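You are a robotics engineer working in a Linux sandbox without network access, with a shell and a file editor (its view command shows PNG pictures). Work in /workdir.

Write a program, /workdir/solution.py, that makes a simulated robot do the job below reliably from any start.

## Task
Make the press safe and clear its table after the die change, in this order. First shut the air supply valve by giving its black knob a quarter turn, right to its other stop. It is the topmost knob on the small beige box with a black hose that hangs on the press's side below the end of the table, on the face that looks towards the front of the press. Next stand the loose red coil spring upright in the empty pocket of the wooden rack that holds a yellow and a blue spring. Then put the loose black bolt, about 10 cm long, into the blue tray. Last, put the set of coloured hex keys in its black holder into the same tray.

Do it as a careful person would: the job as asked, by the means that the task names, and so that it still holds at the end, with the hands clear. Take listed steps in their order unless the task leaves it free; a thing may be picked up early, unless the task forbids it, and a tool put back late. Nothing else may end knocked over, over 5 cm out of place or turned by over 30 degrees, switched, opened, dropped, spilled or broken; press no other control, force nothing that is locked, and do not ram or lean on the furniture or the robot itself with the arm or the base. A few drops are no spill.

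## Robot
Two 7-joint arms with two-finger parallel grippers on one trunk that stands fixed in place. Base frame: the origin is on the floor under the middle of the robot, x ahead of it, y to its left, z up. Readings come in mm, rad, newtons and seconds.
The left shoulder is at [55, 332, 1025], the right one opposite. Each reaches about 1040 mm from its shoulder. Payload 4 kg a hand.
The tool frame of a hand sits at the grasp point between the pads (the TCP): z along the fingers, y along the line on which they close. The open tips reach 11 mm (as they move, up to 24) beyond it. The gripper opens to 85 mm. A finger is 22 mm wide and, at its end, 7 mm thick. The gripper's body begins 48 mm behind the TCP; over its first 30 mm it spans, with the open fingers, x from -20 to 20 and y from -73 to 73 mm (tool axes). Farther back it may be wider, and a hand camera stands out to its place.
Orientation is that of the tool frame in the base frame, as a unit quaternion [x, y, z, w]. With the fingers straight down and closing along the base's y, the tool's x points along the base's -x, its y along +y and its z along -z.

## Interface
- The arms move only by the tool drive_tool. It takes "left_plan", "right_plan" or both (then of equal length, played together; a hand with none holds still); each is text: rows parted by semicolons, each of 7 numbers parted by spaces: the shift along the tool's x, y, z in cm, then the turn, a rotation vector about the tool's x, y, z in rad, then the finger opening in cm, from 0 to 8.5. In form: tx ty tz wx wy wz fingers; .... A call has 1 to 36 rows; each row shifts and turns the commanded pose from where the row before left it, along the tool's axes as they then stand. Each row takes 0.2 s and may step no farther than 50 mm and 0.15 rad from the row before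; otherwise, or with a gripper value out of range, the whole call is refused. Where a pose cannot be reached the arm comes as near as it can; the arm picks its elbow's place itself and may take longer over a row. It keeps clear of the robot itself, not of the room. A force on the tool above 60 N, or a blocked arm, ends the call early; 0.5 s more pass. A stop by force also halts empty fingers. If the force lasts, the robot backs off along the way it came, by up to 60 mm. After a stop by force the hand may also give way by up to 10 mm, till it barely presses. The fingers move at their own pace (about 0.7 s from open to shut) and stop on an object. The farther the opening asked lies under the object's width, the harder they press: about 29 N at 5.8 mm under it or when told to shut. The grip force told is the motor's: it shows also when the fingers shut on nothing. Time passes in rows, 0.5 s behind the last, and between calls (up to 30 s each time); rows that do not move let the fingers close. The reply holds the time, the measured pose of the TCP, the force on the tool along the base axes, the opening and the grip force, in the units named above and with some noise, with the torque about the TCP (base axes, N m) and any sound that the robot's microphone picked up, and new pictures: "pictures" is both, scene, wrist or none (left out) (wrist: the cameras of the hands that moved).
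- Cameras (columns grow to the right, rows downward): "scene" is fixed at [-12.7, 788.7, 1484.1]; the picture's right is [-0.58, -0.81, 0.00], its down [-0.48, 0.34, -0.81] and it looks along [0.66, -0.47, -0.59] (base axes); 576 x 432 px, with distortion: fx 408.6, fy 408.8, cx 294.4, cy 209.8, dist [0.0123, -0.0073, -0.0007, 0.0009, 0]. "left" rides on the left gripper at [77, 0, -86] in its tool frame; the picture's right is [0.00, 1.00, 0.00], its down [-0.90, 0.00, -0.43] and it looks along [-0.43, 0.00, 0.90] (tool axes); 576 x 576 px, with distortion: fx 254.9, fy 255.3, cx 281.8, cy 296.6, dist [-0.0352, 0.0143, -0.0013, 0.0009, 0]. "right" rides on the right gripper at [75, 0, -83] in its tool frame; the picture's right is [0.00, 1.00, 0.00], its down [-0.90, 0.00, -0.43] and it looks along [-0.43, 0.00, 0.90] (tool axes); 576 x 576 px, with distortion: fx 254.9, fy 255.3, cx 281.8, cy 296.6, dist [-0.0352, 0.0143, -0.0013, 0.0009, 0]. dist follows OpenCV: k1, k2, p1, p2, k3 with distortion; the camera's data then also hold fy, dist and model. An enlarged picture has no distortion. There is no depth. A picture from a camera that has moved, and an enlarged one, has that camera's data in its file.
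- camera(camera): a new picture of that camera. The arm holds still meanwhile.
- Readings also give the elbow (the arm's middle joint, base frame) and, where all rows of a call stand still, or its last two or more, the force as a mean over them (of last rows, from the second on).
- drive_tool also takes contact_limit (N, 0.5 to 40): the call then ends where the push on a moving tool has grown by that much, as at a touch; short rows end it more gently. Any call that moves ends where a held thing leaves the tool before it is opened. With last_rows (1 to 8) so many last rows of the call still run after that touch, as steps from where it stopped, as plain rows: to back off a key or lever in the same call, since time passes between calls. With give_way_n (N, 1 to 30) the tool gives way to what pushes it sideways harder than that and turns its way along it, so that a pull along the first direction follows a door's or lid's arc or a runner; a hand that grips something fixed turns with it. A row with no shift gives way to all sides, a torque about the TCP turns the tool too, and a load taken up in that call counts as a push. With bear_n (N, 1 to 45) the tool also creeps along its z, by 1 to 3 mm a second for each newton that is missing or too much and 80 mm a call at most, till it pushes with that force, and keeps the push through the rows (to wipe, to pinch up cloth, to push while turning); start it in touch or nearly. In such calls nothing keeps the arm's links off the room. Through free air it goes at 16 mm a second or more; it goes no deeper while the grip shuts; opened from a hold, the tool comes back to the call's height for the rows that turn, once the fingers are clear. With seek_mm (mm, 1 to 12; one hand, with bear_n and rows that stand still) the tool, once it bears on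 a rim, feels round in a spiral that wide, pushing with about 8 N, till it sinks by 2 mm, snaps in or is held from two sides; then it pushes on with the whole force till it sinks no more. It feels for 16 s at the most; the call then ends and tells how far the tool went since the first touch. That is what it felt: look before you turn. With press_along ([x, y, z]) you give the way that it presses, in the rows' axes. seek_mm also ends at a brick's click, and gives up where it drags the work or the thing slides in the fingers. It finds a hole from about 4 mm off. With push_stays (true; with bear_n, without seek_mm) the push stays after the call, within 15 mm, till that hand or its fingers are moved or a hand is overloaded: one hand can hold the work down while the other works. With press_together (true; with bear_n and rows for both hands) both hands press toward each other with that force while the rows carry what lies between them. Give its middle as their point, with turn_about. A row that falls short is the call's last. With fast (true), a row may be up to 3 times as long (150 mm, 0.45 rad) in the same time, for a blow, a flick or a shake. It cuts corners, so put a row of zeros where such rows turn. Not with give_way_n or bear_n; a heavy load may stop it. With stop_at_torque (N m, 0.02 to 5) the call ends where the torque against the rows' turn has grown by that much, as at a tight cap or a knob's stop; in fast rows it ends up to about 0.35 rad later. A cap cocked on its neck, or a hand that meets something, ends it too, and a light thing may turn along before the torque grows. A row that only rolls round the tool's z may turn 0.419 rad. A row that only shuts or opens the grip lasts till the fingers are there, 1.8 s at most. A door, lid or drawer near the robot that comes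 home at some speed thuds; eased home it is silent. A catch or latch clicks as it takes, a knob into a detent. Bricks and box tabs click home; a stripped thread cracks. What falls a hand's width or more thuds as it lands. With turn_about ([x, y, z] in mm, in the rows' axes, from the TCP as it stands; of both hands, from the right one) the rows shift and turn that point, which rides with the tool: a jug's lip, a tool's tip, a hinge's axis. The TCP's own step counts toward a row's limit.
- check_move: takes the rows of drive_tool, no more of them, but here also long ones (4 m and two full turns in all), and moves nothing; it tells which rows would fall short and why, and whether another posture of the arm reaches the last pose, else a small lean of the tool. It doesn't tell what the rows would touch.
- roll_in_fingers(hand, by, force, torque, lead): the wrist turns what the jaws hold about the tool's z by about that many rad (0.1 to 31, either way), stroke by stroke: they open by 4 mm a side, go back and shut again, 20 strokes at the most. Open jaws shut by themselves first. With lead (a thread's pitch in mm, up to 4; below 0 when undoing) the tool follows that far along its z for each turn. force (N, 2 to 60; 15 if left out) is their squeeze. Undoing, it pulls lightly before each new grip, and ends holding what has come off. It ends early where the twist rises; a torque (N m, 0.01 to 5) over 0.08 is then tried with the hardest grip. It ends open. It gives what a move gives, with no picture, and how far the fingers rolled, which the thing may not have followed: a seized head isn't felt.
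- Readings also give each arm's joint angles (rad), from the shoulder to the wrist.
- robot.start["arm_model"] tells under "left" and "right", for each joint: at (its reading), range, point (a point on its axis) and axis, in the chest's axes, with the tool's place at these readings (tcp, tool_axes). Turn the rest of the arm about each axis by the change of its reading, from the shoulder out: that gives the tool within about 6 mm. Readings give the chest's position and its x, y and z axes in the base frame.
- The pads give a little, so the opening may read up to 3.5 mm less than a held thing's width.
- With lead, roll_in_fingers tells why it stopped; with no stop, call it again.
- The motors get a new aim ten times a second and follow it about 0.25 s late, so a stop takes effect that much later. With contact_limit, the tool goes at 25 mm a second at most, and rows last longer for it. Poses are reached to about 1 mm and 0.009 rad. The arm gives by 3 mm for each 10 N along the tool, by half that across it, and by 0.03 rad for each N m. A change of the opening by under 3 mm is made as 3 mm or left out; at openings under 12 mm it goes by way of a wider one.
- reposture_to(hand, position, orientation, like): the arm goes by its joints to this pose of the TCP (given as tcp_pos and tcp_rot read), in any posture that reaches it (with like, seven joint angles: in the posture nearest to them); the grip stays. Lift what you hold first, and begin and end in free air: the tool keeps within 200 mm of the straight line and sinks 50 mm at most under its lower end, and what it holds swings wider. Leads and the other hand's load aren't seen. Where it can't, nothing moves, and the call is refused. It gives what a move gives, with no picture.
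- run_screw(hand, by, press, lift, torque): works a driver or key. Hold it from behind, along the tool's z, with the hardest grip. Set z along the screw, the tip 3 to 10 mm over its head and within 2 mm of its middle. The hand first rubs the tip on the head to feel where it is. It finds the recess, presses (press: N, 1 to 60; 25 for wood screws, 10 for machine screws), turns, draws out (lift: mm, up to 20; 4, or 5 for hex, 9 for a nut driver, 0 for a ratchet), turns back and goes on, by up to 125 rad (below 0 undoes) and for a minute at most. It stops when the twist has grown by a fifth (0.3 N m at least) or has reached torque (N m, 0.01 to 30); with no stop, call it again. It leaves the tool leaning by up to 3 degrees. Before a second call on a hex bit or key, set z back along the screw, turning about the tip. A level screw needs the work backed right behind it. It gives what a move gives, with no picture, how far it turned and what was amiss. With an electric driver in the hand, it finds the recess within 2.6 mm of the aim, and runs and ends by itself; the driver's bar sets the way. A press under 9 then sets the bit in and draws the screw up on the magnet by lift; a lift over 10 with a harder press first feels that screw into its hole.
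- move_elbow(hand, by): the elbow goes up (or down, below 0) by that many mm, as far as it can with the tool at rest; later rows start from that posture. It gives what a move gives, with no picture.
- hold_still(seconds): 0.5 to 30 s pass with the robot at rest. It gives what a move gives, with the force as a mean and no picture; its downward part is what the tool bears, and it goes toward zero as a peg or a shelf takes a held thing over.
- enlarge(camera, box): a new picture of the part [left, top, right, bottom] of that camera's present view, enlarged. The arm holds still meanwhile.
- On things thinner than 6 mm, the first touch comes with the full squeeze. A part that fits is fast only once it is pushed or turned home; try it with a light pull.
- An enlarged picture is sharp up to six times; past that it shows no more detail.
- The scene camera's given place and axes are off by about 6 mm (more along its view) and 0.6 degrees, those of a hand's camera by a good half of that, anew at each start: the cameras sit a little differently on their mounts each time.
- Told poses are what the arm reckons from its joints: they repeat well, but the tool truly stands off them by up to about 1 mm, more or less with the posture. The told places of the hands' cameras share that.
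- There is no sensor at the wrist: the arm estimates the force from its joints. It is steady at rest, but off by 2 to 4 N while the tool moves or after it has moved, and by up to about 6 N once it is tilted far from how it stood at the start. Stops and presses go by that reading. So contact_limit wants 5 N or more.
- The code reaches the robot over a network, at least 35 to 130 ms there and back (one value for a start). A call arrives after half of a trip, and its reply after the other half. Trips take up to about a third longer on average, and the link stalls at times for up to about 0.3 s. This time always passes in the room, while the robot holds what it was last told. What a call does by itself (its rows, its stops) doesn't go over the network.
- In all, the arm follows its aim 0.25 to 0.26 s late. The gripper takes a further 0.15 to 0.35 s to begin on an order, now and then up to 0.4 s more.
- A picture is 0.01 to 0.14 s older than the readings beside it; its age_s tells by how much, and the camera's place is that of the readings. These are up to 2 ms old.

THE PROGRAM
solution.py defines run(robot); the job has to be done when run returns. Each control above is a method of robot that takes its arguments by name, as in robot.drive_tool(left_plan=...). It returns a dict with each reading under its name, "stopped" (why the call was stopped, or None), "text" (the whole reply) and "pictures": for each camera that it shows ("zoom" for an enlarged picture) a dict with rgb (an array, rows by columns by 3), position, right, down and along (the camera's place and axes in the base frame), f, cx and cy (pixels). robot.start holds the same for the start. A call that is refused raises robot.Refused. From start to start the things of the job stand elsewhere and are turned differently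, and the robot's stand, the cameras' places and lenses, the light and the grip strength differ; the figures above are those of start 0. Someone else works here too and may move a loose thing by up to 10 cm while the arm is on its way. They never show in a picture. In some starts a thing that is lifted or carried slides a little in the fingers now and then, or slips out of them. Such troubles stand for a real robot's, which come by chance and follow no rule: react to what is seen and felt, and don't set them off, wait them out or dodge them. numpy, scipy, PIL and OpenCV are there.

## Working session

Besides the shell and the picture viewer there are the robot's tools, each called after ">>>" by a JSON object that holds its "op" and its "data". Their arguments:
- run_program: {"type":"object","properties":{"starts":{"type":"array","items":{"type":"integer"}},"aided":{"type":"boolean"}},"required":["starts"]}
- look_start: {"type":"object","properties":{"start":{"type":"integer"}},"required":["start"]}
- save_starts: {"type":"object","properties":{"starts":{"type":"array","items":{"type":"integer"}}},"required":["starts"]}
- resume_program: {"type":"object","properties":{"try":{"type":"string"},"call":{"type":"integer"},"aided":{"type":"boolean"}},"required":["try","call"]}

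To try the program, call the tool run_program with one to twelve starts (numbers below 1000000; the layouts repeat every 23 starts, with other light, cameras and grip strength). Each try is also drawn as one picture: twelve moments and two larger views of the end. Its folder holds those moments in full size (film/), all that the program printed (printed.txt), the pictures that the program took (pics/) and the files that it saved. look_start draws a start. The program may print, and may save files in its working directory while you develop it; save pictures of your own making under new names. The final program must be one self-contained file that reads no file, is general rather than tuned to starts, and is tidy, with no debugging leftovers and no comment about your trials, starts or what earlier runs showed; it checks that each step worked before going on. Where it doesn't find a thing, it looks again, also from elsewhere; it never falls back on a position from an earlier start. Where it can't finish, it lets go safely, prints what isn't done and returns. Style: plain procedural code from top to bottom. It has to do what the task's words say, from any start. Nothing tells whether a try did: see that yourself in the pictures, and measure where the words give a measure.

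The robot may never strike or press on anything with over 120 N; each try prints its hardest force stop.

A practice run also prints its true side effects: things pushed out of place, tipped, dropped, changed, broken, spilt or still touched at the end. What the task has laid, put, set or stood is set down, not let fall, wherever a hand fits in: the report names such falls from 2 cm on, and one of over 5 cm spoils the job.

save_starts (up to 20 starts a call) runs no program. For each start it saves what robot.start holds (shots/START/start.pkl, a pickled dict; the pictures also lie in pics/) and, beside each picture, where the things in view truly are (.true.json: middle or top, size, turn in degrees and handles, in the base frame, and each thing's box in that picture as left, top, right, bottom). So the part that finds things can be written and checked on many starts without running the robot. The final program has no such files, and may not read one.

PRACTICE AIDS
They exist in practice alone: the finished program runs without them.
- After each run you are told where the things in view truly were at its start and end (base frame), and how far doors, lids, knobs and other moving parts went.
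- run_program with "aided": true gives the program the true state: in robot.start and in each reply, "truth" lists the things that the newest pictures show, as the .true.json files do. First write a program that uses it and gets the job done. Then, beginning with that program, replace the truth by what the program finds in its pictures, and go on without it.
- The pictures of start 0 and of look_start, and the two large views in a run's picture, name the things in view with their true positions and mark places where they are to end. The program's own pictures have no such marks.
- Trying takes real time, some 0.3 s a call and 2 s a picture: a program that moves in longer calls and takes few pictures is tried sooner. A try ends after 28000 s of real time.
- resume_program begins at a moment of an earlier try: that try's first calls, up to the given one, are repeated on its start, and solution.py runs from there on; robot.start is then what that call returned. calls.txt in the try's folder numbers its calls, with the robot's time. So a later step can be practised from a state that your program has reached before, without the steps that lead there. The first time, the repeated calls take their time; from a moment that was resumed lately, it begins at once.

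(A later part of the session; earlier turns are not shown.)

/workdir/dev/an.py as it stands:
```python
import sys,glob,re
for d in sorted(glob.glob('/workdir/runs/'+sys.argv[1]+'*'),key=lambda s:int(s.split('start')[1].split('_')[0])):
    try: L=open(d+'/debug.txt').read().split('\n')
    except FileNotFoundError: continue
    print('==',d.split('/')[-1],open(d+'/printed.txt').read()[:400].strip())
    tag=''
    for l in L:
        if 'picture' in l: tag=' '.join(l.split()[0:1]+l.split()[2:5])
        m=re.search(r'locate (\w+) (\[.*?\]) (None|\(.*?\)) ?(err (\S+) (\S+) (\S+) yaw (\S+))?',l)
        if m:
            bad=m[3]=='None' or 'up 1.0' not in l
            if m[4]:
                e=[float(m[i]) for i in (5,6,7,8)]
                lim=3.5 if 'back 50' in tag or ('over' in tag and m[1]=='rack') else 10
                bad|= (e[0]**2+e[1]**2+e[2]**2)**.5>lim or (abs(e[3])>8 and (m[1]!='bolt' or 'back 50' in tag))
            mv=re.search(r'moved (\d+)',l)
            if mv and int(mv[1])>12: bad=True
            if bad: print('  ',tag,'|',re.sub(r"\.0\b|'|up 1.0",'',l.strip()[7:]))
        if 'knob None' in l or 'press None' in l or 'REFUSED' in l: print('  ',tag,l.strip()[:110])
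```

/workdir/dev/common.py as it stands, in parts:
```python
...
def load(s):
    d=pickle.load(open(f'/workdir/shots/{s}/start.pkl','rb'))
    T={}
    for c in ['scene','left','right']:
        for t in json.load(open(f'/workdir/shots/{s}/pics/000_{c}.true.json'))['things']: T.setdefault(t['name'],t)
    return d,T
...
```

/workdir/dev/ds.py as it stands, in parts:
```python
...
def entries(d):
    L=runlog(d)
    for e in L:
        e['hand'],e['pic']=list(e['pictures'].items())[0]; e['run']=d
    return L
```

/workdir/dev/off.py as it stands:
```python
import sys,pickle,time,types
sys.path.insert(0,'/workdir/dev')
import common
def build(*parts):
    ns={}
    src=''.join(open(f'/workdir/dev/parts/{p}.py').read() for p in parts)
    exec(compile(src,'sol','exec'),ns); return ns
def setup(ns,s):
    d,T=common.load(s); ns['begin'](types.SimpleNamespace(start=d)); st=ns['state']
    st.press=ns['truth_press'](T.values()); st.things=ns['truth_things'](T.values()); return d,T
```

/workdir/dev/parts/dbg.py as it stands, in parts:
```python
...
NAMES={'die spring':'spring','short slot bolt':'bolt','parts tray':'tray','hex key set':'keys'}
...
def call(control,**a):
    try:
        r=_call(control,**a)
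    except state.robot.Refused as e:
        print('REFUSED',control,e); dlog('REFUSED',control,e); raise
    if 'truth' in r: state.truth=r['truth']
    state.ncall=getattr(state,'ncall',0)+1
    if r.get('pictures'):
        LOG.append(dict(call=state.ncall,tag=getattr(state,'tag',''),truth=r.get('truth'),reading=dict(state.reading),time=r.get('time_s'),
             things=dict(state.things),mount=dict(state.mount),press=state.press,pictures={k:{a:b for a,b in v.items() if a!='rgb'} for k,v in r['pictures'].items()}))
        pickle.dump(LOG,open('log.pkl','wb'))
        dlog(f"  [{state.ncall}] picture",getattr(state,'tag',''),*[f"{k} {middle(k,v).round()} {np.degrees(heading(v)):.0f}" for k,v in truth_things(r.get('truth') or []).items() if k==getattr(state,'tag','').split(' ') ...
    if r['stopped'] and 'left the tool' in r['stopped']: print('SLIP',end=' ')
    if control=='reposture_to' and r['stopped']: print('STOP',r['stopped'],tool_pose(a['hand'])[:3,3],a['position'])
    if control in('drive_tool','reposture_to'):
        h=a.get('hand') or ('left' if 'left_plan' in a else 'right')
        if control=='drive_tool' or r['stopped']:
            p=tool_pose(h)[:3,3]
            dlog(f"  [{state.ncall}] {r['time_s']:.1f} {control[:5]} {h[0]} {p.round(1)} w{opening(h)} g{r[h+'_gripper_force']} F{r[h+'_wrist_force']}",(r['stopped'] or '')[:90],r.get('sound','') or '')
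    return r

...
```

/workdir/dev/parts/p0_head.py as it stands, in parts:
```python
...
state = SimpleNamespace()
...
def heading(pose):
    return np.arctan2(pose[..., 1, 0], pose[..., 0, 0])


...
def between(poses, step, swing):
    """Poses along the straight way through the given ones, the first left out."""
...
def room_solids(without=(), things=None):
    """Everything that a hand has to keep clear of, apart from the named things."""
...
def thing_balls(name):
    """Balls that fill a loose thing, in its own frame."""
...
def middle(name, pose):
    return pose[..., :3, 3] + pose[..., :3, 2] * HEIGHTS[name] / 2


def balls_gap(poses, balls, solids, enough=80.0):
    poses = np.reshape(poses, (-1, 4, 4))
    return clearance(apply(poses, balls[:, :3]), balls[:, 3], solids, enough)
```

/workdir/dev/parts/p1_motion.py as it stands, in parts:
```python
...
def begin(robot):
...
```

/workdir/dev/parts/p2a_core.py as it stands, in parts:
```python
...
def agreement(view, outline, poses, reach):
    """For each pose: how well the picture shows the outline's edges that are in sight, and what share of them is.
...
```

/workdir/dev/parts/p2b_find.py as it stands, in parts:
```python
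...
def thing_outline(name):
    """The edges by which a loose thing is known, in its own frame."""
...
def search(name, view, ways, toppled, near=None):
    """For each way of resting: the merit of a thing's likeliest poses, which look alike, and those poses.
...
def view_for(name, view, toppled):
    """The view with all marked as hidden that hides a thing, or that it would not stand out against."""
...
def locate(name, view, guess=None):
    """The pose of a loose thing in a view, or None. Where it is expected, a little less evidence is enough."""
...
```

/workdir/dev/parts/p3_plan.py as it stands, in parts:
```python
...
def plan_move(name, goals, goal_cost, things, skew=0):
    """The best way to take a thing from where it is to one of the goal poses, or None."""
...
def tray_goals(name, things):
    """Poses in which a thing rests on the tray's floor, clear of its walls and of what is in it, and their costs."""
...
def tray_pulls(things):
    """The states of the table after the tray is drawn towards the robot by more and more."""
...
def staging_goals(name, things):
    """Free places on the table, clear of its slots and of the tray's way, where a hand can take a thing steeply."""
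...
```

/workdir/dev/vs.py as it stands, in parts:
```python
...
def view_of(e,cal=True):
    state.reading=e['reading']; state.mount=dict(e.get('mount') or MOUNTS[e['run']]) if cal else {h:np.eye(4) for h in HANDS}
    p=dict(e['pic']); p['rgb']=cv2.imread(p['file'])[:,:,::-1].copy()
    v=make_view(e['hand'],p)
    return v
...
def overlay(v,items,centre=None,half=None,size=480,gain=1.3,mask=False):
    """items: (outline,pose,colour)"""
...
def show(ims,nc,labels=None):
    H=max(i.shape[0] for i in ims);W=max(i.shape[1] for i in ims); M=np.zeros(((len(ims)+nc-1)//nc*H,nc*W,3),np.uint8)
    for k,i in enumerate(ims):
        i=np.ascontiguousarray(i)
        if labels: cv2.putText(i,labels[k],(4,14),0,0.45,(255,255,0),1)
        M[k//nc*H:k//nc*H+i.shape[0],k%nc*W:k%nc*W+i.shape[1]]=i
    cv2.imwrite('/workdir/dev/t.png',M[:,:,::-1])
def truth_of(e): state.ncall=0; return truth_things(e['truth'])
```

```bash
cd /workdir/runs; awk '/PLAN drag/{f=1} f' 024_start37/debug.txt | cut -c1-200 | sed -n 1,40p; cd ../dev; python an.py 024 | cut -c1-200 | head -40
```

```text
PLAN drag-keys/r/c5/t64 from [1031.67 -410.21  900.  ] to [ 961.76 -310.14  900.  ]
  [92] 217.9 drive r [ 684.4 -250.7 1179.6] w0.0 g16.2 F[-0.1, -0.1, 0.2]  
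  [95] 223.2 drive r [ 950.8 -381.  1059.4] w0.0 g15.7 F[-0.6, 0.2, 2.2]  
  [96] picture keys back 130 keys [1033. -410.  914.] -157
     locate keys [0.37, 0.31] None   5.0s
  [97] 229.2 drive r [ 950.9 -380.7 1059.7] w0.0 g15.4 F[-0.7, -0.3, 1.5]  
  [98] 231.0 drive r [ 950.7 -381.6 1059.3] w84.8 g0.1 F[-0.8, -0.2, 0.8]  
  [101] picture stock
     locate rack [0.58, 0.51] ([823.0, -458.0, 922.0], 0, 'up 1.0') err 0.4 1.9 0.0 yaw -0.4 moved 4 2.1s
     locate tray [0.59] ([1002.0, -49.0, 938.0], -172, 'up 1.0') err 2.6 -1.9 0.0 yaw -0.8 moved 4 0.3s
     locate spring [0.62] ([768.0, -462.0, 956.0], -30, 'up 1.0') err 2.0 -0.4 -0.5 yaw -0.0 moved 1 0.3s
     locate keys [0.68] ([1033.0, -411.0, 914.0], -154, 'up 1.0') err 0.1 0.8 0.0 yaw 2.9 moved 2 0.2s
     locate bolt [0.46, 0.38] ([984.0, -109.0, 954.0], 2, 'up 1.0') err -3.3 -2.7 0.0 yaw 3.6 moved 7 1.6s
PLAN drag-keys/r/c5/t64 from [1031.67 -410.21  900.  ] to [ 961.76 -310.14  900.  ]
  [102] 249.6 drive r [ 684.3 -251.1 1179.5] w0.0 g17.0 F[0.8, 0.3, 0.6]  
  [105] 255.7 drive r [ 950.2 -381.6 1058.7] w0.0 g16.5 F[0.0, 0.6, 0.8]  
  [106] picture keys back 130 keys [1033. -410.  914.] -157
     locate keys [0.37, 0.31] None   4.9s
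  [107] 261.5 drive r [ 950.9 -381.1 1060. ] w0.0 g17.2 F[1.4, 1.4, 2.3]  
  [108] 263.3 drive r [ 950.9 -381.3 1059. ] w85.2 g0.1 F[-0.7, 0.6, 0.8]  
  [111] picture stock
     locate rack [0.59] ([822.0, -458.0, 922.0], 0, 'up 1.0') err -0.8 2.2 0.0 yaw -0.3 moved 4 0.4s
     locate tray [0.59] ([1001.0, -49.0, 938.0], -172, 'up 1.0') err 1.5 -1.0 0.0 yaw -0.5 moved 3 0.3s
     locate spring [0.62] ([767.0, -461.0, 956.0], -29, 'up 1.0') err 0.9 0.5 -0.5 yaw -0.0 moved 1 0.3s
     locate keys [0.68] ([1032.0, -410.0, 914.0], -155, 'up 1.0') err 1.2 -0.9 0.0 yaw 2.5 moved 1 0.2s
     locate bolt [0.46, 0.39] ([985.0, -107.0, 954.0], -8, 'up 1.0') err -4.6 -1.9 0.0 yaw -5.5 moved 9 1.6s
PLAN drag-keys/r/c5/t64 from [1031.67 -410.21  900.  ] to [ 961.76 -310.14  900.  ]
  [112] 280.8 drive r [ 683.8 -251.8 1179. ] w0.0 g13.4 F[0.6, -1.2, 2.0]  
  [115] 286.1 drive r [ 950.2 -381.8 1059. ] w0.0 g13.6 F[-1.1, -0.7, 1.9]  
  [116] picture keys back 130 keys [1033. -410.  914.] -157
     locate keys [0.36, 0.3] None   6.4s
  [117] 293.4 drive r [ 950.5 -381.1 1059.4] w0.0 g13.7 F[-0.2, -0.8, 1.6]  
  [118] 295.1 drive r [ 950.5 -381.1 1059.1] w85.2 g0.0 F[-0.5, -0.7, 1.4]  
  [121] picture stock
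     locate rack [0.59] ([822.0, -457.0, 922.0], 0, 'up 1.0') err -0.7 2.5 0.0 yaw 0.3 moved 4 0.4s
     locate tray [0.6] ([1001.0, -48.0, 938.0], -171, 'up 1.0') err 1.7 -0.5 0.0 yaw -0.4 moved 4 0.3s
     locate spring [0.61] ([767.0, -461.0, 956.0], -29, 'up 1.0') err 1.2 1.0 -0.5 yaw -0.0 moved 1 0.3s
     locate keys [0.69] ([1032.0, -409.0, 914.0], -155, 'up 1.0') err 1.1 -1.2 0.0 yaw 2.4 moved 1 0.2s
     locate bolt [0.46, 0.37] ([989.0, -110.0, 954.0], 1, 'up 1.0') err -2.4 2.0 0.0 yaw 2.5 moved 3 2.7s
PLAN drag-keys/r/c5/t64 from [1031.67 -410.21  900.  ] to [ 961.76 -310.14  900.  ]
== 024_start36 move-spring/r/c2/t30 move-bolt/r/c6/t55 SLIP move-bolt/r/c6/t55 move-keys/r/c4/t50 move-tray/l/c4/t60 move-keys/r/c6/t35 SLIP move-keys/r/c6/t35 move-tray/l/c4/t60
   [164] keys left keys | keys [0.73] ([743, -255, 914], 174, ) err -1.5 -0.4 0 yaw -0.1 moved 18 0.2s
== 024_start37 move-spring/r/c2/t40 move-bolt/r/c5/t60 drag-keys/r/c5/t64 drag-keys/r/c5/t64 drag-keys/r/c5/t64 drag-keys/r/c5/t64 drag-keys/r/c5/t64 drag-keys/r/c5/t64 drag-keys/r/c5/t64 drag-keys/r/
   [96] keys back 130 | keys [0.37, 0.31] None   5.0s
   [106] keys back 130 | keys [0.37, 0.31] None   4.9s
   [116] keys back 130 | keys [0.36, 0.3] None   6.4s
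   [126] keys back 130 | keys [0.37, 0.31] None   6.2s
   [136] keys back 130 | keys [0.38, 0.31] None   7.6s
   [146] keys back 130 | keys [0.36, 0.3] None   4.9s
   [156] keys back 130 | keys [0.38, 0.31] None   5.8s
   [166] keys back 130 | keys [0.38, 0.31] None   5.4s
   [176] keys back 130 | keys [0.37, 0.3] None   5.0s
   [186] keys back 130 | keys [0.38, 0.31] None   4.7s
   [196] keys back 130 | keys [0.37, 0.29] None   5.4s
   [201] stock | bolt [0.43, 0.37] None   2.9s
   [206] keys back 130 | keys [0.36, 0.3] None   5.7s
   [216] keys back 130 | keys [0.37, 0.31] None   5.2s
   [226] keys back 130 | keys [0.38, 0.31] None   5.0s
   [231] stock | bolt [0.41, 0.35] None   1.7s
   [236] keys back 130 | keys [0.36, 0.29] None   4.0s
   [246] keys back 130 | keys [0.38, 0.31] None   4.2s
== 024_start38 move-spring/r/c2/t30 move-bolt/r/c5/t45 move-keys/r/c6/t45 move-tray/l/c3/t55 move-keys/r/c6/t35 move-tray/l/c3/t50
== 024_start39 move-spring/r/c2/t30 move-bolt/r/c5/t50 move-keys/r/c8/t65 move-tray/r/c4/t55 move-keys/r/c6/t35 move-tray/r/c4/t55 move-tray/r/c4/t55
   [169] stock | bolt [0.4, 0.34] None   2.2s
== 024_start40 move-spring/r/c2/t40 move-bolt/l/c5/t35 move-tray/r/c3/t50 move-keys/r/c6/t35 move-tray/r/c3/t30 move-keys/r/c6/t30 move-tray/r/c3/t50
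   [20] stock | bolt [0.37] None   1.2s
   [49] stock | bolt [0.37] None   1.4s
   [69] stock | bolt [0.39] None   2.5s
   [71] stock | bolt [0.34] None   1.6s
   [123] keys back 50 | keys [0.1, 0.64] ([794, -244, 914], -109, ) err 3.2 -0.4 0 yaw 0.3 moved 57 3.9s
== 024_start41 move-spring/l/c2/t30 move-bolt/l/c5/t35 move-keys/l/c6/t30
== 024_start42 move-spring/l/c2/t30 move-bolt/l/c5/t30 move-keys/l/c5/t35
== 024_start43 move-spring/r/c2/t30 move-bolt/r/c6/t50 move-keys/r/c5/t50 move-tray/r/c4/t60 move-keys/r/c6/t40 move-tray/r/c4/t60 move-tray/r/c4/t60
   [112] stock | bolt [0.42, 0.35] None   1.7s
== 024_start44 move-spring/l/c2/t30 move-bolt/l/c5/t30 move-keys/l/c5/t30
== 024_start45 move-spring/r/c2/t35 move-bolt/r/c5/t45 drag-keys/r/c5/t40 move-keys/r/c5/t50 move-tray/r/c3/t45 move-keys/r/c5/t30 move-tray/r/c3/t40
   [132] tray back 50 | tray [0.46, 0.39] ([897, -46, 938], 11, ) err -6.2 -1.5 0 yaw -0.4 moved 8 2.0s
```

```bash
cd /workdir/dev; cat ds.py; sed -n 1,80p vs.py; ls ../runs/024_start37/pics | head -30
```

```text
from off import *
from data import *
import glob,re
def runs(pat='01[4-7]'):
    seen={}
    for d in sorted(glob.glob(f'/workdir/runs/{pat}_start*')):
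        if os.path.exists(d+'/log.pkl'): seen[d]=1
    return list(seen)
def entries(d):
    L=runlog(d)
    for e in L:
        e['hand'],e['pic']=list(e['pictures'].items())[0]; e['run']=d
    return L
from ds import *
import common,subprocess
PARTS=['p0_head','p1_motion','p2a_core']+(['p2b_find'] if os.path.exists('/workdir/dev/parts/p2b_find.py') else [])+['p3_plan','p4_steps','dbg']
ns=build(*PARTS); globals().update(ns); state.random=np.random.default_rng(0)
MF='/workdir/dev/mounts4.pkl'
MOUNTS=pickle.load(open(MF,'rb')) if os.path.exists(MF) else {}
def view_of(e,cal=True):
    state.reading=e['reading']; state.mount=dict(e.get('mount') or MOUNTS[e['run']]) if cal else {h:np.eye(4) for h in HANDS}
    p=dict(e['pic']); p['rgb']=cv2.imread(p['file'])[:,:,::-1].copy()
    v=make_view(e['hand'],p)
    return v
def pix(v,P): return project(v,apply(np.linalg.inv(v.camera),P))[0]
def rect(v,frame,xr,yr,res):
    x,y=np.meshgrid(np.arange(*xr,res),np.arange(yr[1],yr[0],-res)); uv=pix(v,apply(frame,np.stack([x,y,0*x],-1))).astype(np.float32)
    return cv2.remap(v.rgb,uv,None,cv2.INTER_CUBIC)
def overlay(v,items,centre=None,half=None,size=480,gain=1.3,mask=False):
    """items: (outline,pose,colour)"""
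    im=np.clip(v.rgb*gain,0,255).astype(np.uint8)
    if mask: im[v.clear<1]//=2; im[(v.clear<1)]+=np.uint8([0,0,60])
    c=np.array([288,288.]) if centre is None else pix(v,centre); half=half or 288; k=size/(2*half)
    M=np.array([[k,0,size/2-k*c[0]],[0,k,size/2-k*c[1]]]); im=cv2.warpAffine(im,M,(size,size),flags=cv2.INTER_CUBIC)
    for o,pose,col in items:
        o=placed(pose,o); eye=v.camera[:3,3]; side=1*(((eye-o[:,:3])*o[:,6:9]).sum(1)>0)-(((eye-o[:,:3])*o[:,9:12]).sum(1)>0)
        for r in o[side!=0]:
            a,b=(pix(v,np.array([r[:3]-.3*r[3:6],r[:3]+.3*r[3:6]]))@M[:,:2].T+M[:,2]).clip(-9000,9000)
            cv2.line(im,tuple((a*16).astype(int)),tuple((b*16).astype(int)),col,1,cv2.LINE_AA,4)
    return im
def show(ims,nc,labels=None):
    H=max(i.shape[0] for i in ims);W=max(i.shape[1] for i in ims); M=np.zeros(((len(ims)+nc-1)//nc*H,nc*W,3),np.uint8)
    for k,i in enumerate(ims):
        i=np.ascontiguousarray(i)
        if labels: cv2.putText(i,labels[k],(4,14),0,0.45,(255,255,0),1)
        M[k//nc*H:k//nc*H+i.shape[0],k%nc*W:k%nc*W+i.shape[1]]=i
    cv2.imwrite('/workdir/dev/t.png',M[:,:,::-1])
def truth_of(e): state.ncall=0; return truth_things(e['truth'])
000_left.json
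000_left.png
000_right.json
000_right.png
000_scene.json
000_scene.png
010_left.json
010_left.png
013_left.json
013_left.png
015_left.json
015_left.png
016_right.json
016_right.png
019_right.json
019_right.png
021_right.json
021_right.png
026_right.json
026_right.png
039_left.json
039_left.png
042_left.json
042_left.png
052_left.json
052_left.png
063_right.json
063_right.png
068_right.json
068_right.png
```

```bash
cd /workdir/dev; cat > g1.py <<'E'
from vs import *
import sys
# g1.py run call name [half]
run,name=sys.argv[1],sys.argv[2]; calls=[int(c) for c in sys.argv[3].split(',')]; half=int(sys.argv[4]) if len(sys.argv)>4 else None
ims=[];labs=[]
for e in entries('/workdir/runs/'+run):
    if e['call'] in calls:
        v=view_of(e); state.press=e['press']; state.things=dict(e['things']); state.fallen={}
        T=truth_of(e).get(name); m=view_for(name,v,False)
        print(e['call'],e['tag'],T is not None and agreement(m,thing_outline(name),T,1.5))
        ims.append(overlay(m,[(thing_outline(name),T,(0,255,0))] if T is not None else [],middle(name,T) if half else None,half,mask=True)); labs.append(f"{e['call']} {e['tag']}")
show(ims,min(3,len(ims)),labs)
E
python g1.py 024_start37 keys 96,101
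```

```text
96 keys back 130 [0.52 0.41]
101 stock [0.58 1.  ]
```

View /workdir/dev/t.png

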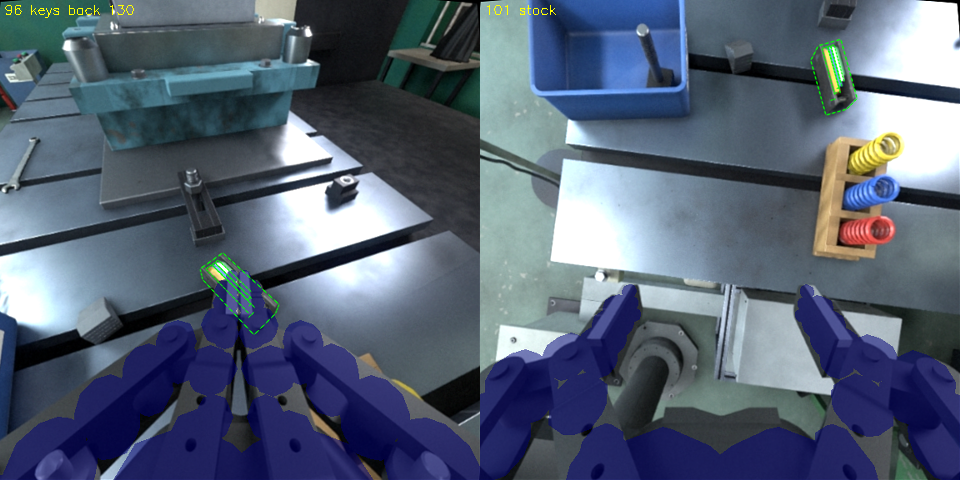

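```bash
cd /workdir/dev; cat > g2.py <<'E'
from vs import *
import sys
for d in sorted(glob.glob('/workdir/runs/0*_start*')):
    n=int(os.path.basename(d)[:3])
    if n in (22,23) or n<int(sys.argv[1]) or not os.path.exists(d+'/debug.txt') or not os.path.exists(d+'/log.pkl'): continue
    L=pickle.load(open(d+'/log.pkl','rb')); name=None
    for line in open(d+'/debug.txt'):
        if line.startswith('PLAN'): name=line.split()[1].split('-')[1].split('/')[0]; plan=line
        if 'left the tool' in line:
            c=int(re.match(r'\s*\[(\d+)\]',line).group(1)); z=float(re.search(r'\[([^\]]*)\] w',line[8:]).group(1).split()[2])
            nxt=[t for e in L if e['call']>c for t in (e['truth'] or []) if NAMES.get(t['name'])==name][:1]
            prv=[t for e in L if e['call']<c for t in (e['truth'] or []) if NAMES.get(t['name'])==name][-1:]
            if nxt and prv: print(os.path.basename(d),name,'z',round(z),'tilt',nxt[0].get('tilt',0),'moved',np.linalg.norm(np.subtract(nxt[0]['centre'],prv[0]['centre'])[:2]).round())
            else: print(os.path.basename(d),name,'?')
E
python g2.py 10
```

```text
015_start2 keys z 927 tilt 0 moved 138.0
015_start3 spring z 1077 tilt 0 moved 158.0
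015_start6 bolt z 1063 tilt 0 moved 1.0
015_start6 keys z 952 tilt 0 moved 128.0
015_start6 keys z 978 tilt 0 moved 128.0
016_start11 spring z 1079 tilt 90 moved 281.0
017_start14 keys z 924 tilt 1 moved 298.0
017_start20 keys z 949 tilt 0 moved 101.0
017_start22 keys z 968 tilt 0 moved 5.0
021_start26 bolt z 1071 tilt 0 moved 5.0
021_start26 keys z 998 tilt 0 moved 3.0
021_start26 keys z 1012 tilt 0 moved 10.0
021_start26 keys z 998 tilt 0 moved 1.0
021_start27 spring z 1086 tilt 0 moved 184.0
021_start28 keys z 1021 tilt 146 moved 46.0
021_start30 bolt z 1085 tilt 0 moved 0.0
021_start31 spring z 1064 tilt 0 moved 145.0
021_start31 bolt z 1074 tilt 0 moved 4.0
021_start31 keys z 1025 tilt 0 moved 9.0
024_start36 bolt z 1068 tilt 0 moved 1.0
024_start36 keys z 1024 tilt 0 moved 12.0
```

```bash
cd /workdir/runs; for s in 76 79; do echo == $s; awk '/bolt dropped/{f=1} f' 023_start$s/debug.txt | cut -c1-190 | grep -v "locate \(rack\|tray\|spring\|keys\)" | grep -v "picture stock" | sed -n 1,42p; done
```

```text
== 76
  [88] picture bolt dropped bolt [778. 436. 937.] 114
  [89] 195.7 drive l [ 663.6  405.1 1156. ] w85.1 g0.1 F[-1.4, -1.6, -0.8]  
  [90] 196.5 drive l [ 663.7  404.8 1156. ] w85.1 g0.1 F[-1.8, -1.7, -0.2]  
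  [91] picture bolt left bolt [778. 436. 937.] 114
     locate bolt [0.22, 0.32, 0.53, 0.58, 0.46] ([785.0, 437.0, 908.0], 25, 'up 0.0') err 7.3 1.1 -8.0 yaw 0.0 BAD tilt 99 moved 153 3.9s
     locate bolt [0.39, 0.54, 0.55, 0.58] ([771.0, 432.0, 917.0], 28, 'up 0.4') err -7.5 -3.9 1.0 yaw 0.0 tilt 99 moved 33 3.3s
PLAN move-bolt/l/c6/t18 from [730.69 410.55 895.87] to [905.19 404.22 923.32]
  [94] 234.7 drive l [ 572.7  407.3 1197.2] w44.0 g0.1 F[-1.0, 0.0, -0.3]  
  [96] 238.0 drive l [ 748.9  443.9 1059.6] w44.0 g0.0 F[-1.6, -0.6, -0.6]  
  [97] picture bolt back 130 bolt [778. 436. 937.] 114
     locate bolt [0.27, 0.49, 0.54, 0.44] ([778.0, 432.0, 908.0], 25, 'up 0.0') err -0.1 -4.4 -8.0 yaw 0.0 tilt 99 moved 29 3.5s
  [98] 242.6 drive l [ 748.2  443.  1059.6] w44.0 g0.0 F[-1.4, -0.2, -0.7]  
PLAN move-bolt/l/c7/t42 from [732.48 410.74 908.  ] to [788.68 640.43 927.32]
  [101] 251.5 drive l [ 721.6  427.8 1052. ] w44.0 g0.1 F[-1.9, 0.1, -0.4]  
  [102] picture bolt back 130 bolt [778. 436. 937.] 114
     locate bolt [0.26, 0.52, 0.47, 0.43] ([780.0, 435.0, 916.0], -158, 'up -0.2') err 1.9 -1.3 -0.5 yaw 0.0 tilt 99 moved 16 3.4s
  [103] 255.9 drive l [ 721.5  427.6 1052. ] w44.0 g0.0 F[-1.8, 0.1, -0.4]  
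PLAN move-bolt/l/c5/t25 from [733.99 416.48 923.32] to [788.78 422.14 923.32]
  [105] 289.8 drive l [ 763.3  428.9 1057.5] w44.0 g0.0 F[-0.7, -1.7, 1.7]  
  [106] picture bolt back 130 bolt [778. 436. 937.] 114
     locate bolt [0.29, 0.58] ([777.0, 434.0, 916.0], -155, 'up -0.2') err -0.6 -1.6 -0.5 yaw 0.0 tilt 99 moved 4 1.6s
  [107] 293.1 drive l [777.9 433.5 980.6] w44.0 g0.0 F[-1.3, 0.2, 0.2]  
  [108] picture bolt back 50 bolt [778. 436. 937.] 114
     locate bolt [0.24, 0.53, 0.46, 0.5, 0.4] ([784.0, 435.0, 916.0], -152, 'up -0.2') err 6.0 -0.9 -0.5 yaw 0.0 tilt 99 moved 8 3.5s
  [109] 299.5 drive l [793.1 440.1 931.4] w44.0 g0.0 F[0.5, 0.3, -0.4]  
  [110] 301.0 drive l [792.9 440.3 931.3] w15.9 g30.5 F[0.7, 0.6, -0.4]  
  [111] 301.8 drive l [792.6 440.  952.1] w15.9 g30.0 F[1.1, 1.7, -1.4]  
  [112] 303.4 drive l [848.7 421.6 950. ] w15.9 g29.5 F[-1.5, -0.8, -1.9]  
  [113] 304.3 drive l [848.8 422.7 950.7] w15.9 g29.5 F[-1.5, -0.9, -2.2]  
  [114] 305.3 drive l [849.5 421.7 942.5] w15.5 g29.5 F[1.1, 0.3, 1.2]  
  [115] 307.4 drive l [848.1 421.9 933.3] w15.5 g29.5 F[-0.5, 0.1, 1.0] stopped in row 8 (left hand): the force on the tool changed by as much as was asked; the c 
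  [116] 308.6 drive l [848.4 422.2 933.4] w31.8 g0.1 F[-0.7, 0.5, -0.3]  
  [117] 310.1 drive l [ 828.9  421.9 1021.6] w31.8 g0.0 F[1.7, -0.9, -0.7]  
  [118] 311.9 drive l [ 829.   421.9 1021.1] w85.1 g0.1 F[1.2, -0.6, -0.2]  
  [119] picture bolt left bolt [832. 425. 937.] 90
     locate bolt [0.25, 0.59] ([832.0, 426.0, 916.0], 175, 'up -0.2') err -0.5 1.3 -0.5 yaw 0.0 tilt 99 moved 11 1.8s
     locate bolt [0.38, 0.59] ([832.0, 423.0, 916.0], -180, 'up -0.2') err -0.1 -1.7 -0.5 yaw 0.0 tilt 99 moved 7 1.7s
PLAN move-bolt/l/c5/t30 from [782.34 430.46 923.32] to [806.42 404.42 923.32]
  [124] 352.2 drive l [ 572.6  407.9 1197.2] w44.0 g0.0 F[-0.4, -0.2, -2.3]  
  [126] 355.1 drive l [ 807.6  428.5 1056.6] w44.0 g0.1 F[0.9, 0.3, -0.4]  
  [127] picture bolt back 130 bolt [832. 425. 937.] 90
     locate bolt [0.28, 0.56, 0.49, 0.26, 0.29] ([832.0, 426.0, 916.0], 176, 'up -0.2') err 0.5 1.3 -0.5 yaw 0.0 tilt 99 moved 1 3.4s
== 79
  [97] picture bolt dropped bolt [694. 409. 937.] 4
  [98] 244.7 drive l [ 629.2  490.6 1156.3] w85.1 g0.1 F[-0.6, -1.2, -1.1]  
  [99] 245.5 drive l [ 629.2  490.6 1156.4] w85.1 g0.1 F[-0.7, -1.3, -0.9]  
  [100] picture bolt left bolt [694. 409. 937.] 4
     locate bolt [0.23, 0.33, 0.25, 0.19, 0.24] None   3.8s
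     locate bolt [0.38, 0.24, 0.17, 0.24] None   2.9s
     locate bolt [0.35, 0.2, 0.17, 0.2] None   2.8s
     locate bolt [0.32, 0.28, 0.31, 0.3] ([687.0, 499.0, 908.0], 92, 'up 0.0') err -6.5 89.7 -19.0 yaw 0.0 BAD tilt 77  3.0s
PLAN move-bolt/l/c5/t15 from [689.38 448.73 908.  ] to [684.92 232.7  923.32]
  [107] 278.2 drive l [ 681.4  241.6 1149.9] w44.4 g0.0 F[-0.7, -0.3, -0.3]  
  [111] 285.6 drive l [ 688.3  478.4 1059.6] w44.4 g0.2 F[-0.5, 0.8, 0.0]  
  [112] picture bolt back 130 bolt [694. 409. 937.] 4
     locate bolt [0.3, 0.29, 0.22, 0.27] None   3.2s
  [113] 289.8 drive l [ 688.3  478.4 1059.6] w44.4 g0.0 F[-0.6, 0.7, 0.0]  
  [114] 291.7 drive l [ 688.3  478.4 1059.7] w85.1 g0.1 F[-0.6, 0.8, 0.0]  
     locate bolt [0.38, 0.24, 0.19, 0.26] None   3.1s
     locate bolt [0.41, 0.2, 0.18, 0.2] None   3.0s
     locate bolt [0.32, 0.27, 0.31, 0.29] ([688.0, 498.0, 908.0], 93, 'up 0.0') err -6.1 89.1 -19.0 yaw 0.0 BAD tilt 77 moved 1 3.0s
PLAN move-bolt/l/c5/t15 from [689.38 448.73 908.  ] to [684.92 232.7  923.32]
  [123] 325.1 drive l [ 681.5  242.  1149.7] w44.4 g0.1 F[-0.8, 0.0, -0.1]  
  [127] 332.9 drive l [ 688.4  478.4 1059.7] w44.4 g0.1 F[0.7, 0.1, -0.1]  
  [128] picture bolt back 130 bolt [694. 409. 937.] 4
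     locate bolt [0.32, 0.3, 0.25, 0.24] ([681.0, 420.0, 916.0], -50, 'up -0.2') err -13.4 11.5 -11.5 yaw 0.0 BAD tilt 77 moved 94 3.2s
  [129] 337.0 drive l [ 688.4  478.4 1059.7] w44.4 g0.0 F[0.7, 0.0, -0.1]  
PLAN move-bolt/l/c5/t5 from [712.28 382.63 923.32] to [780.31 258.32 923.32]
  [132] 363.1 drive l [ 675.7  426.3 1060.3] w44.4 g0.1 F[0.6, 0.2, -0.7]  
  [133] picture bolt back 130 bolt [694. 409. 937.] 4
     locate bolt [0.4, 0.35, 0.34, 0.24, 0.27] ([683.0, 410.0, 916.0], -47, 'up -0.2') err -11.2 1.4 -11.5 yaw 0.0 BAD tilt 77 moved 12 3.2s
  [134] 367.2 drive l [ 676.8  425.7 1059.1] w44.4 g0.1 F[1.2, 0.5, 0.4]  
PLAN move-bolt/l/c4/t5 from [716.78 374.55 923.32] to [780.31 258.32 923.32]
  [136] 390.8 drive l [ 678.2  415.5 1060. ] w44.4 g0.0 F[0.4, -0.2, -0.4]  
  [137] picture bolt back 130 bolt [694. 409. 937.] 4
     locate bolt [0.37, 0.38, 0.3, 0.23, 0.27] ([682.0, 411.0, 916.0], -45, 'up -0.2') err -12.3 1.5 -11.5 yaw 0.0 BAD tilt 77 moved 2 2.9s
  [138] 395.1 drive l [678.6 412.3 980. ] w44.4 g0.0 F[1.7, 0.4, 0.2]  
  [139] picture bolt back 50 bolt [694. 409. 937.] 4
     locate bolt [0.33, 0.37, 0.32, 0.31, 0.28] ([683.0, 410.0, 916.0], -44, 'up -0.2') err -11.2 1.2 -11.5 yaw 0.0 BAD tilt 77 moved 2 2.9s
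  [140] 400.6 drive l [682.6 412.6 950. ] w44.9 g1.1 F[1.7, 1.4, 0.8] stopped in row 6 (left hand): the force on the tool changed by as much as was asked; the c 
  [141] 402.0 drive l [ 677.8  415.1 1039.1] w44.4 g0.0 F[0.2, 0.0, -0.6]  
  [142] 403.4 drive l [ 677.9  415.1 1039.4] w84.7 g0.0 F[0.7, -0.7, 0.0]  
  [143] picture bolt left bolt [694. 409. 937.] 4
     locate bolt [0.31, 0.41, 0.32, 0.33, 0.27] ([688.0, 407.0, 916.0], -45, 'up -0.2') err -6.2 -2.2 -11.5 yaw 0.0 BAD tilt 77 moved 6 2.8s
     locate bolt [0.37, 0.31, 0.24, 0.21, 0.23] ([691.0, 413.0, 916.0], -51, 'up -0.2') err -2.6 4.3 -11.5 yaw 0.0 BAD tilt 77 moved 12 3.3s
```

```bash
cd /workdir/runs; for r in 021_start27 021_start31 016_start11; do echo == $r; grep -B5 -A7 -m1 "left the tool" $r/debug.txt | cut -c1-170; done
```

```text
== 021_start27
  [55] picture spring back 50 spring [ 721. -188.  945.] 91
     locate spring [0.89] ([722.0, -187.0, 945.0], 38, 'up 1.0') err 0.5 -0.8 0.0 yaw -0.0 moved 0 0.3s
  [56] 137.2 drive r [ 716.3 -187.3  982.8] w67.3 g0.1 F[-0.3, -0.3, 2.4]  
  [57] 139.1 drive r [ 716.5 -187.7  982.9] w38.9 g29.6 F[-0.5, -1.1, 1.9]  
  [58] 140.9 drive r [ 716.7 -188.  1085.9] w38.9 g29.3 F[-0.1, -0.5, -1.8]  
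  [59] 142.6 drive r [ 746.1 -301.9 1086. ] w0.0 g24.2 F[0.6, 0.0, 2.7] stopped in row 5 (right hand): the held thing left the tool; the commanded pose is now the 
  [60] 144.0 drive r [ 721.8 -301.6 1173. ] w0.0 g24.8 F[-2.6, -0.4, 0.5]  
  [61] 145.8 drive r [ 722.  -301.7 1172.7] w85.3 g0.0 F[-2.4, -0.2, 0.8]  
  [62] picture spring left spring [ 737. -246.  945.] 80
     locate spring [0.23, 0.81, 0.26] ([738.0, -245.0, 945.0], 38, 'up 1.0') err 1.6 -1.2 0.0 yaw -0.0 moved 60 2.1s
  [64] picture stock
     locate rack [0.68] ([823.0, -358.0, 922.0], 1, 'up 1.0') err -0.1 2.2 0.0 yaw 0.6 moved 1 0.5s
     locate tray [0.68] ([914.0, 40.0, 938.0], 109, 'up 1.0') err 1.8 -1.0 0.0 yaw 0.4 moved 0 0.3s
== 021_start31
  [54] 134.9 drive r [ 774.3 -251.2 1032.1] w67.3 g0.1 F[-0.6, 1.1, 1.4]  
  [55] picture spring back 50 spring [ 790. -248.  945.] -91
     locate spring [0.88] ([792.0, -249.0, 945.0], 28, 'up 1.0') err 0.6 2.1 0.0 yaw 0.0 moved 0 0.3s
  [56] 137.9 drive r [ 785.1 -249.   984.5] w67.3 g0.0 F[-0.7, 2.4, 2.1]  
  [57] 139.8 drive r [ 786.2 -249.5  985.2] w38.4 g33.1 F[-0.1, 1.4, 0.8]  
  [58] 141.2 drive r [ 785.6 -249.4 1063.7] w8.2 g1.8 F[-2.2, 1.4, -1.7] stopped in row 5 (right hand): the held thing left the tool; the commanded pose is now the 
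  [59] 142.4 drive r [ 785.6 -249.3 1063.8] w24.1 g0.0 F[-2.2, 1.3, -1.8]  
  [60] 143.7 drive r [ 762.1 -252.6 1150.1] w24.1 g0.1 F[0.9, 1.8, -1.0]  
  [61] 145.3 drive r [ 762.1 -252.5 1150.2] w85.3 g0.1 F[0.7, 1.6, -0.8]  
  [62] picture spring left spring [ 792. -245.  945.] -104
     locate spring [0.83] ([794.0, -246.0, 945.0], 27, 'up 1.0') err 0.2 2.3 0.0 yaw -0.0 moved 4 0.4s
  [64] picture stock
     locate rack [0.66] ([825.0, -362.0, 922.0], 0, 'up 1.0') err 1.8 -1.6 0.0 yaw 0.3 moved 1 0.6s
== 016_start11
  [43] picture spring back 130 spring [ 752. -271.  945.] 180
  [44] 88.6 drive r [ 732.6 -270.9 1032.3] w67.1 g0.0 F[0.8, 0.3, -0.1]  
  [45] picture spring back 50 spring [ 752. -271.  945.] 180
  [46] 91.3 drive r [ 746.7 -270.8  983.9] w67.1 g0.1 F[1.7, -0.2, 0.0]  
  [47] 93.9 drive r [ 747.3 -270.9  984.4] w38.9 g24.1 F[0.9, 0.1, 1.6]  
  [48] 95.6 drive r [ 747.3 -270.9 1078.7] w14.4 g1.6 F[0.1, 0.8, 0.4] stopped in row 6 (right hand): the held thing left the tool; the commanded pose is now the 
  [49] 96.8 drive r [ 747.  -270.9 1079. ] w30.8 g0.1 F[0.8, 0.2, -0.6]  
  [50] 98.2 drive r [ 724.3 -271.2 1165.7] w30.8 g0.1 F[0.7, 0.7, -0.8]  
  [51] 100.0 drive r [ 724.4 -271.2 1165.7] w85.1 g0.1 F[0.3, 0.3, 0.3]  
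   TILTED {'name': 'die spring', 'centre': [741.0, -203.0, 918.0], 'size': [39.0, 39.0, 90.0], 'yaw': -158.0, 'tilt': 90, 'foot_top_z': [893.0, 943.0]}
  [52] picture spring left spring [ 741. -203.  938.] -158
   TILTED {'name': 'die spring', 'centre': [741.0, -203.0, 918.0], 'size': [39.0, 39.0, 90.0], 'yaw': -158.0, 'tilt': 90, 'foot_top_z': [893.0, 943.0]}
   TILTED {'name': 'die spring', 'centre': [741.0, -203.0, 918.0], 'size': [39.0, 39.0, 90.0], 'yaw': -158.0, 'tilt': 90, 'foot_top_z': [893.0, 943.0]}
```

```bash
cd /workdir/dev; cat off.py common.py | cut -c1-220; cat ed.py; cat an.py | cut -c1-200
```

```text
import sys,pickle,time,types
sys.path.insert(0,'/workdir/dev')
import common
def build(*parts):
    ns={}
    src=''.join(open(f'/workdir/dev/parts/{p}.py').read() for p in parts)
    exec(compile(src,'sol','exec'),ns); return ns
def setup(ns,s):
    d,T=common.load(s); ns['begin'](types.SimpleNamespace(start=d)); st=ns['state']
    st.press=ns['truth_press'](T.values()); st.things=ns['truth_things'](T.values()); return d,T
import pickle,json,numpy as np,cv2
def load(s):
    d=pickle.load(open(f'/workdir/shots/{s}/start.pkl','rb'))
    T={}
    for c in ['scene','left','right']:
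        for t in json.load(open(f'/workdir/shots/{s}/pics/000_{c}.true.json'))['things']: T.setdefault(t['name'],t)
    return d,T
def press_frame(T):
    pk=T['free spring pocket']; a=np.radians(pk['yaw']-90)
    R=np.array([[np.cos(a),-np.sin(a),0],[np.sin(a),np.cos(a),0],[0,0,1]])
    o=np.array(pk['top'])-R@np.array([138.6,-310,911])
    return R,o
def proj(c,P):
    d=np.asarray(P,float)-np.asarray(c['position'])
    z=d@np.asarray(c['along']); x=d@np.asarray(c['right'])/z; y=d@np.asarray(c['down'])/z
    if 'dist' in c:
        k1,k2,p1,p2,k3=c['dist']; r=x*x+y*y; g=1+k1*r+k2*r*r+k3*r**3
        x,y=x*g+2*p1*x*y+p2*(r+2*x*x),y*g+p1*(r+2*y*y)+2*p2*x*y
    return np.stack([c['cx']+c['f']*x,c['cy']+c.get('fy',c['f'])*y],-1)
def ray(c,uv):
    uv=np.asarray(uv,float).reshape(-1,1,2)
    K=np.array([[c['f'],0,c['cx']],[0,c.get('fy',c['f']),c['cy']],[0,0,1]])
    n=cv2.undistortPoints(uv,K,np.array(c.get('dist',np.zeros(5)),float)).reshape(-1,2)
    return n[:,:1]*np.asarray(c['right'])+n[:,1:]*np.asarray(c['down'])+np.asarray(c['along'])
def loadpic(f):
    c=json.load(open(f[:-4]+'.json')); c={k:(np.array(v) if isinstance(v,list) else v) for k,v in c.items()}
    c['rgb']=cv2.imread(f)[:,:,::-1].copy(); return c
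def warp(c,P):
    uv=proj(c,P).astype(np.float32)
    return cv2.remap(c['rgb'],uv[...,0],uv[...,1],cv2.INTER_LINEAR)
def topress(c,R,o):
    c=dict(c); c['position']=(np.asarray(c['position'])-o)@R
    for k in ('right','down','along'): c[k]=np.asarray(c[k])@R
    return c
def pic(s,name):
    d,T=load(s); R,o=press_frame(T); return topress(d['pictures'][name],R,o)
def tri(obs):
    A=np.zeros((3,3));b=np.zeros(3)
    for c,uv in obs:
        r=ray(c,uv)[0]; r/=np.linalg.norm(r); M=np.eye(3)-np.outer(r,r); A+=M; b+=M@c['position']
    p=np.linalg.solve(A,b); return p,[float(np.linalg.norm(proj(c,p)-uv).round(1)) for c,uv in obs]
def onz(c,uv,z):
    r=ray(c,uv)[0]; return c['position']+r*(z-c['position'][2])/r[2]
def sub(p,*pairs):
    s=open('/workdir/dev/parts/'+p).read()
    for a,b in pairs:
        assert s.count(a)==1,(p,a,s.count(a))
        s=s.replace(a,b)
    open('/workdir/dev/parts/'+p,'w').write(s)
import sys,glob,re
for d in sorted(glob.glob('/workdir/runs/'+sys.argv[1]+'*'),key=lambda s:int(s.split('start')[1].split('_')[0])):
    try: L=open(d+'/debug.txt').read().split('\n')
    except FileNotFoundError: continue
    print('==',d.split('/')[-1],open(d+'/printed.txt').read()[:400].strip())
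    tag=''
    for l in L:
        if 'picture' in l: tag=' '.join(l.split()[0:1]+l.split()[2:5])
        m=re.search(r'locate (\w+) (\[.*?\]) (None|\(.*?\)) ?(err (\S+) (\S+) (\S+) yaw (\S+))?',l)
        if m:
            bad=m[3]=='None' or 'up 1.0' not in l
            if m[4]:
                e=[float(m[i]) for i in (5,6,7,8)]
                lim=3.5 if 'back 50' in tag or ('over' in tag and m[1]=='rack') else 10
                bad|= (e[0]**2+e[1]**2+e[2]**2)**.5>lim or (abs(e[3])>8 and (m[1]!='bolt' or 'back 50' in tag))
            mv=re.search(r'moved (\d+)',l)
            if mv and int(mv[1])>12: bad=True
            if bad: print('  ',tag,'|',re.sub(r"\.0\b|'|up 1.0",'',l.strip()[7:]))
        if 'knob None' in l or 'press None' in l or 'REFUSED' in l: print('  ',tag,l.strip()[:110])
```

```bash
cd /workdir/dev; ls ../shots | sort -n | tr '\n' ' '; cat >> vs.py <<'E'
def restore(run,call=None):
    """planning state as of a logged picture"""
    s=int(run.split('start')[1].split('_')[0])%23
    d,T=common.load(s); begin(types.SimpleNamespace(start=d))
    E=entries('/workdir/runs/'+run); e=[e for e in E if call is None or e['call']<=call][-1]
    state.reading=dict(e['reading']); state.things=dict(e['things']); state.press=e['press']; state.mount=dict(e['mount']); state.busy=e['hand']
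    return e
def brief(p):
    if not p: return None
    tool=state.things[p.name]@p.before
    return f"{'drag' if p.after is None else 'move'}-{p.name}/{p.hand[0]}/c{p.cost:.1f}/t{np.degrees(np.arccos(-tool[2,2])):.0f} to {p.goal[:3,3].round()}"
E
cat > g3.py <<'E'
from vs import *
e=restore('023_start76',130); th=state.things
print({k:(middle(k,v).round(),round(np.degrees(heading(v)))) for k,v in th.items()})
G=tray_goals('bolt',th); print(len(G[0]),G[1].min())
print(brief(plan_move('bolt',*G,th,10)))
for pulled in tray_pulls(th):
    ok=balls_gap(between([th["tray"], pulled["tray"]], 20, 1), thing_balls("tray"), room_solids(("tray","table"),th))[1:].min()
    p=plan_move('bolt',*tray_goals('bolt',pulled),pulled,10); print(round(ok),p and round(p.cost,1))
e=restore('023_start80'); th=state.things
print({k:(middle(k,v).round(),round(np.degrees(heading(v))),v[:3,2].round(2)) for k,v in th.items()})
for sk in (30,40,50): print(sk,brief(plan_move('spring',*staging_goals('spring',th),th,sk)))
E
python g3.py
```

```text
0 1 2 3 4 5 6 7 8 9 10 11 12 13 14 15 16 17 18 19 20 21 22 23 24 25 26 27 28 29 30 31 32 33 34 35 36 37 38 39 {'rack': (array([873., 220., 922.]), 45), 'tray': (array([768., 700., 938.]), 66), 'spring': (array([831., 181., 956.]), 10), 'keys': (array([761., 287., 914.]), 61), 'bolt': (array([832., 426., 916.]), 176)}
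938 2.6275114818673586
move-bolt/l/c9.2/t35 to [770. 671. 927.]
44 8.8
36 8.8
33 9.0
45 8.8
36 8.8
31 8.9
45 8.8
31 8.8
34 8.9
45 8.8
31 8.8
35 8.9
45 8.8
31 8.8
36 9.0
45 8.8
31 8.8
37 9.0
{'rack': (array([ 873., -409.,  922.]), 1, array([0., 0., 1.])), 'tray': (array([942., -23., 938.]), -5, array([0., 0., 1.])), 'spring': (array([ 982., -343.,  918.]), -170, array([-0.98, -0.18,  0.  ])), 'keys': (array([ 837., -269.,  914.]), 79, array([0., 0., 1.])), 'bolt': (array([759., -11., 950.]), 6, array([0., 0., 1.]))}
30 None
40 None
50 None
```

```bash
cd /workdir/dev; cat > g4.py <<'E'
from vs import *
import sys
# g4.py run name calls [half] : show what locate finds
run,name=sys.argv[1],sys.argv[2]; calls=[int(c) for c in sys.argv[3].split(',')]; half=int(sys.argv[4]) if len(sys.argv)>4 else None
ims=[];labs=[]
for e in entries('/workdir/runs/'+run):
    if e['call'] in calls:
        v=view_of(e); state.press=e['press']; state.things=dict(e['things']); g=state.things.get(name)
        state.fallen={name:middle(name,g)} if g is not None and len(sys.argv)>5 else {}; state.ncall=0
        r=locate(name,v,g); print(e['call'],[round(float(s),2) for s,p in state.found if p is not None],None if r is None else middle(name,r).round())
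        ims.append(overlay(v,[(thing_outline(name),r,(0,255,0))] if r is not None else [],mask=True)); labs.append(f"{e['call']} {e['tag']}")
        if half and r is not None: ims.append(overlay(v,[],middle(name,r),half)); labs.append('')
show(ims,min(4,len(ims)),labs)
E
python g4.py 023_start72 bolt 120 60
```

```text
120 [0.54] [ 654. -697.  950.]
```

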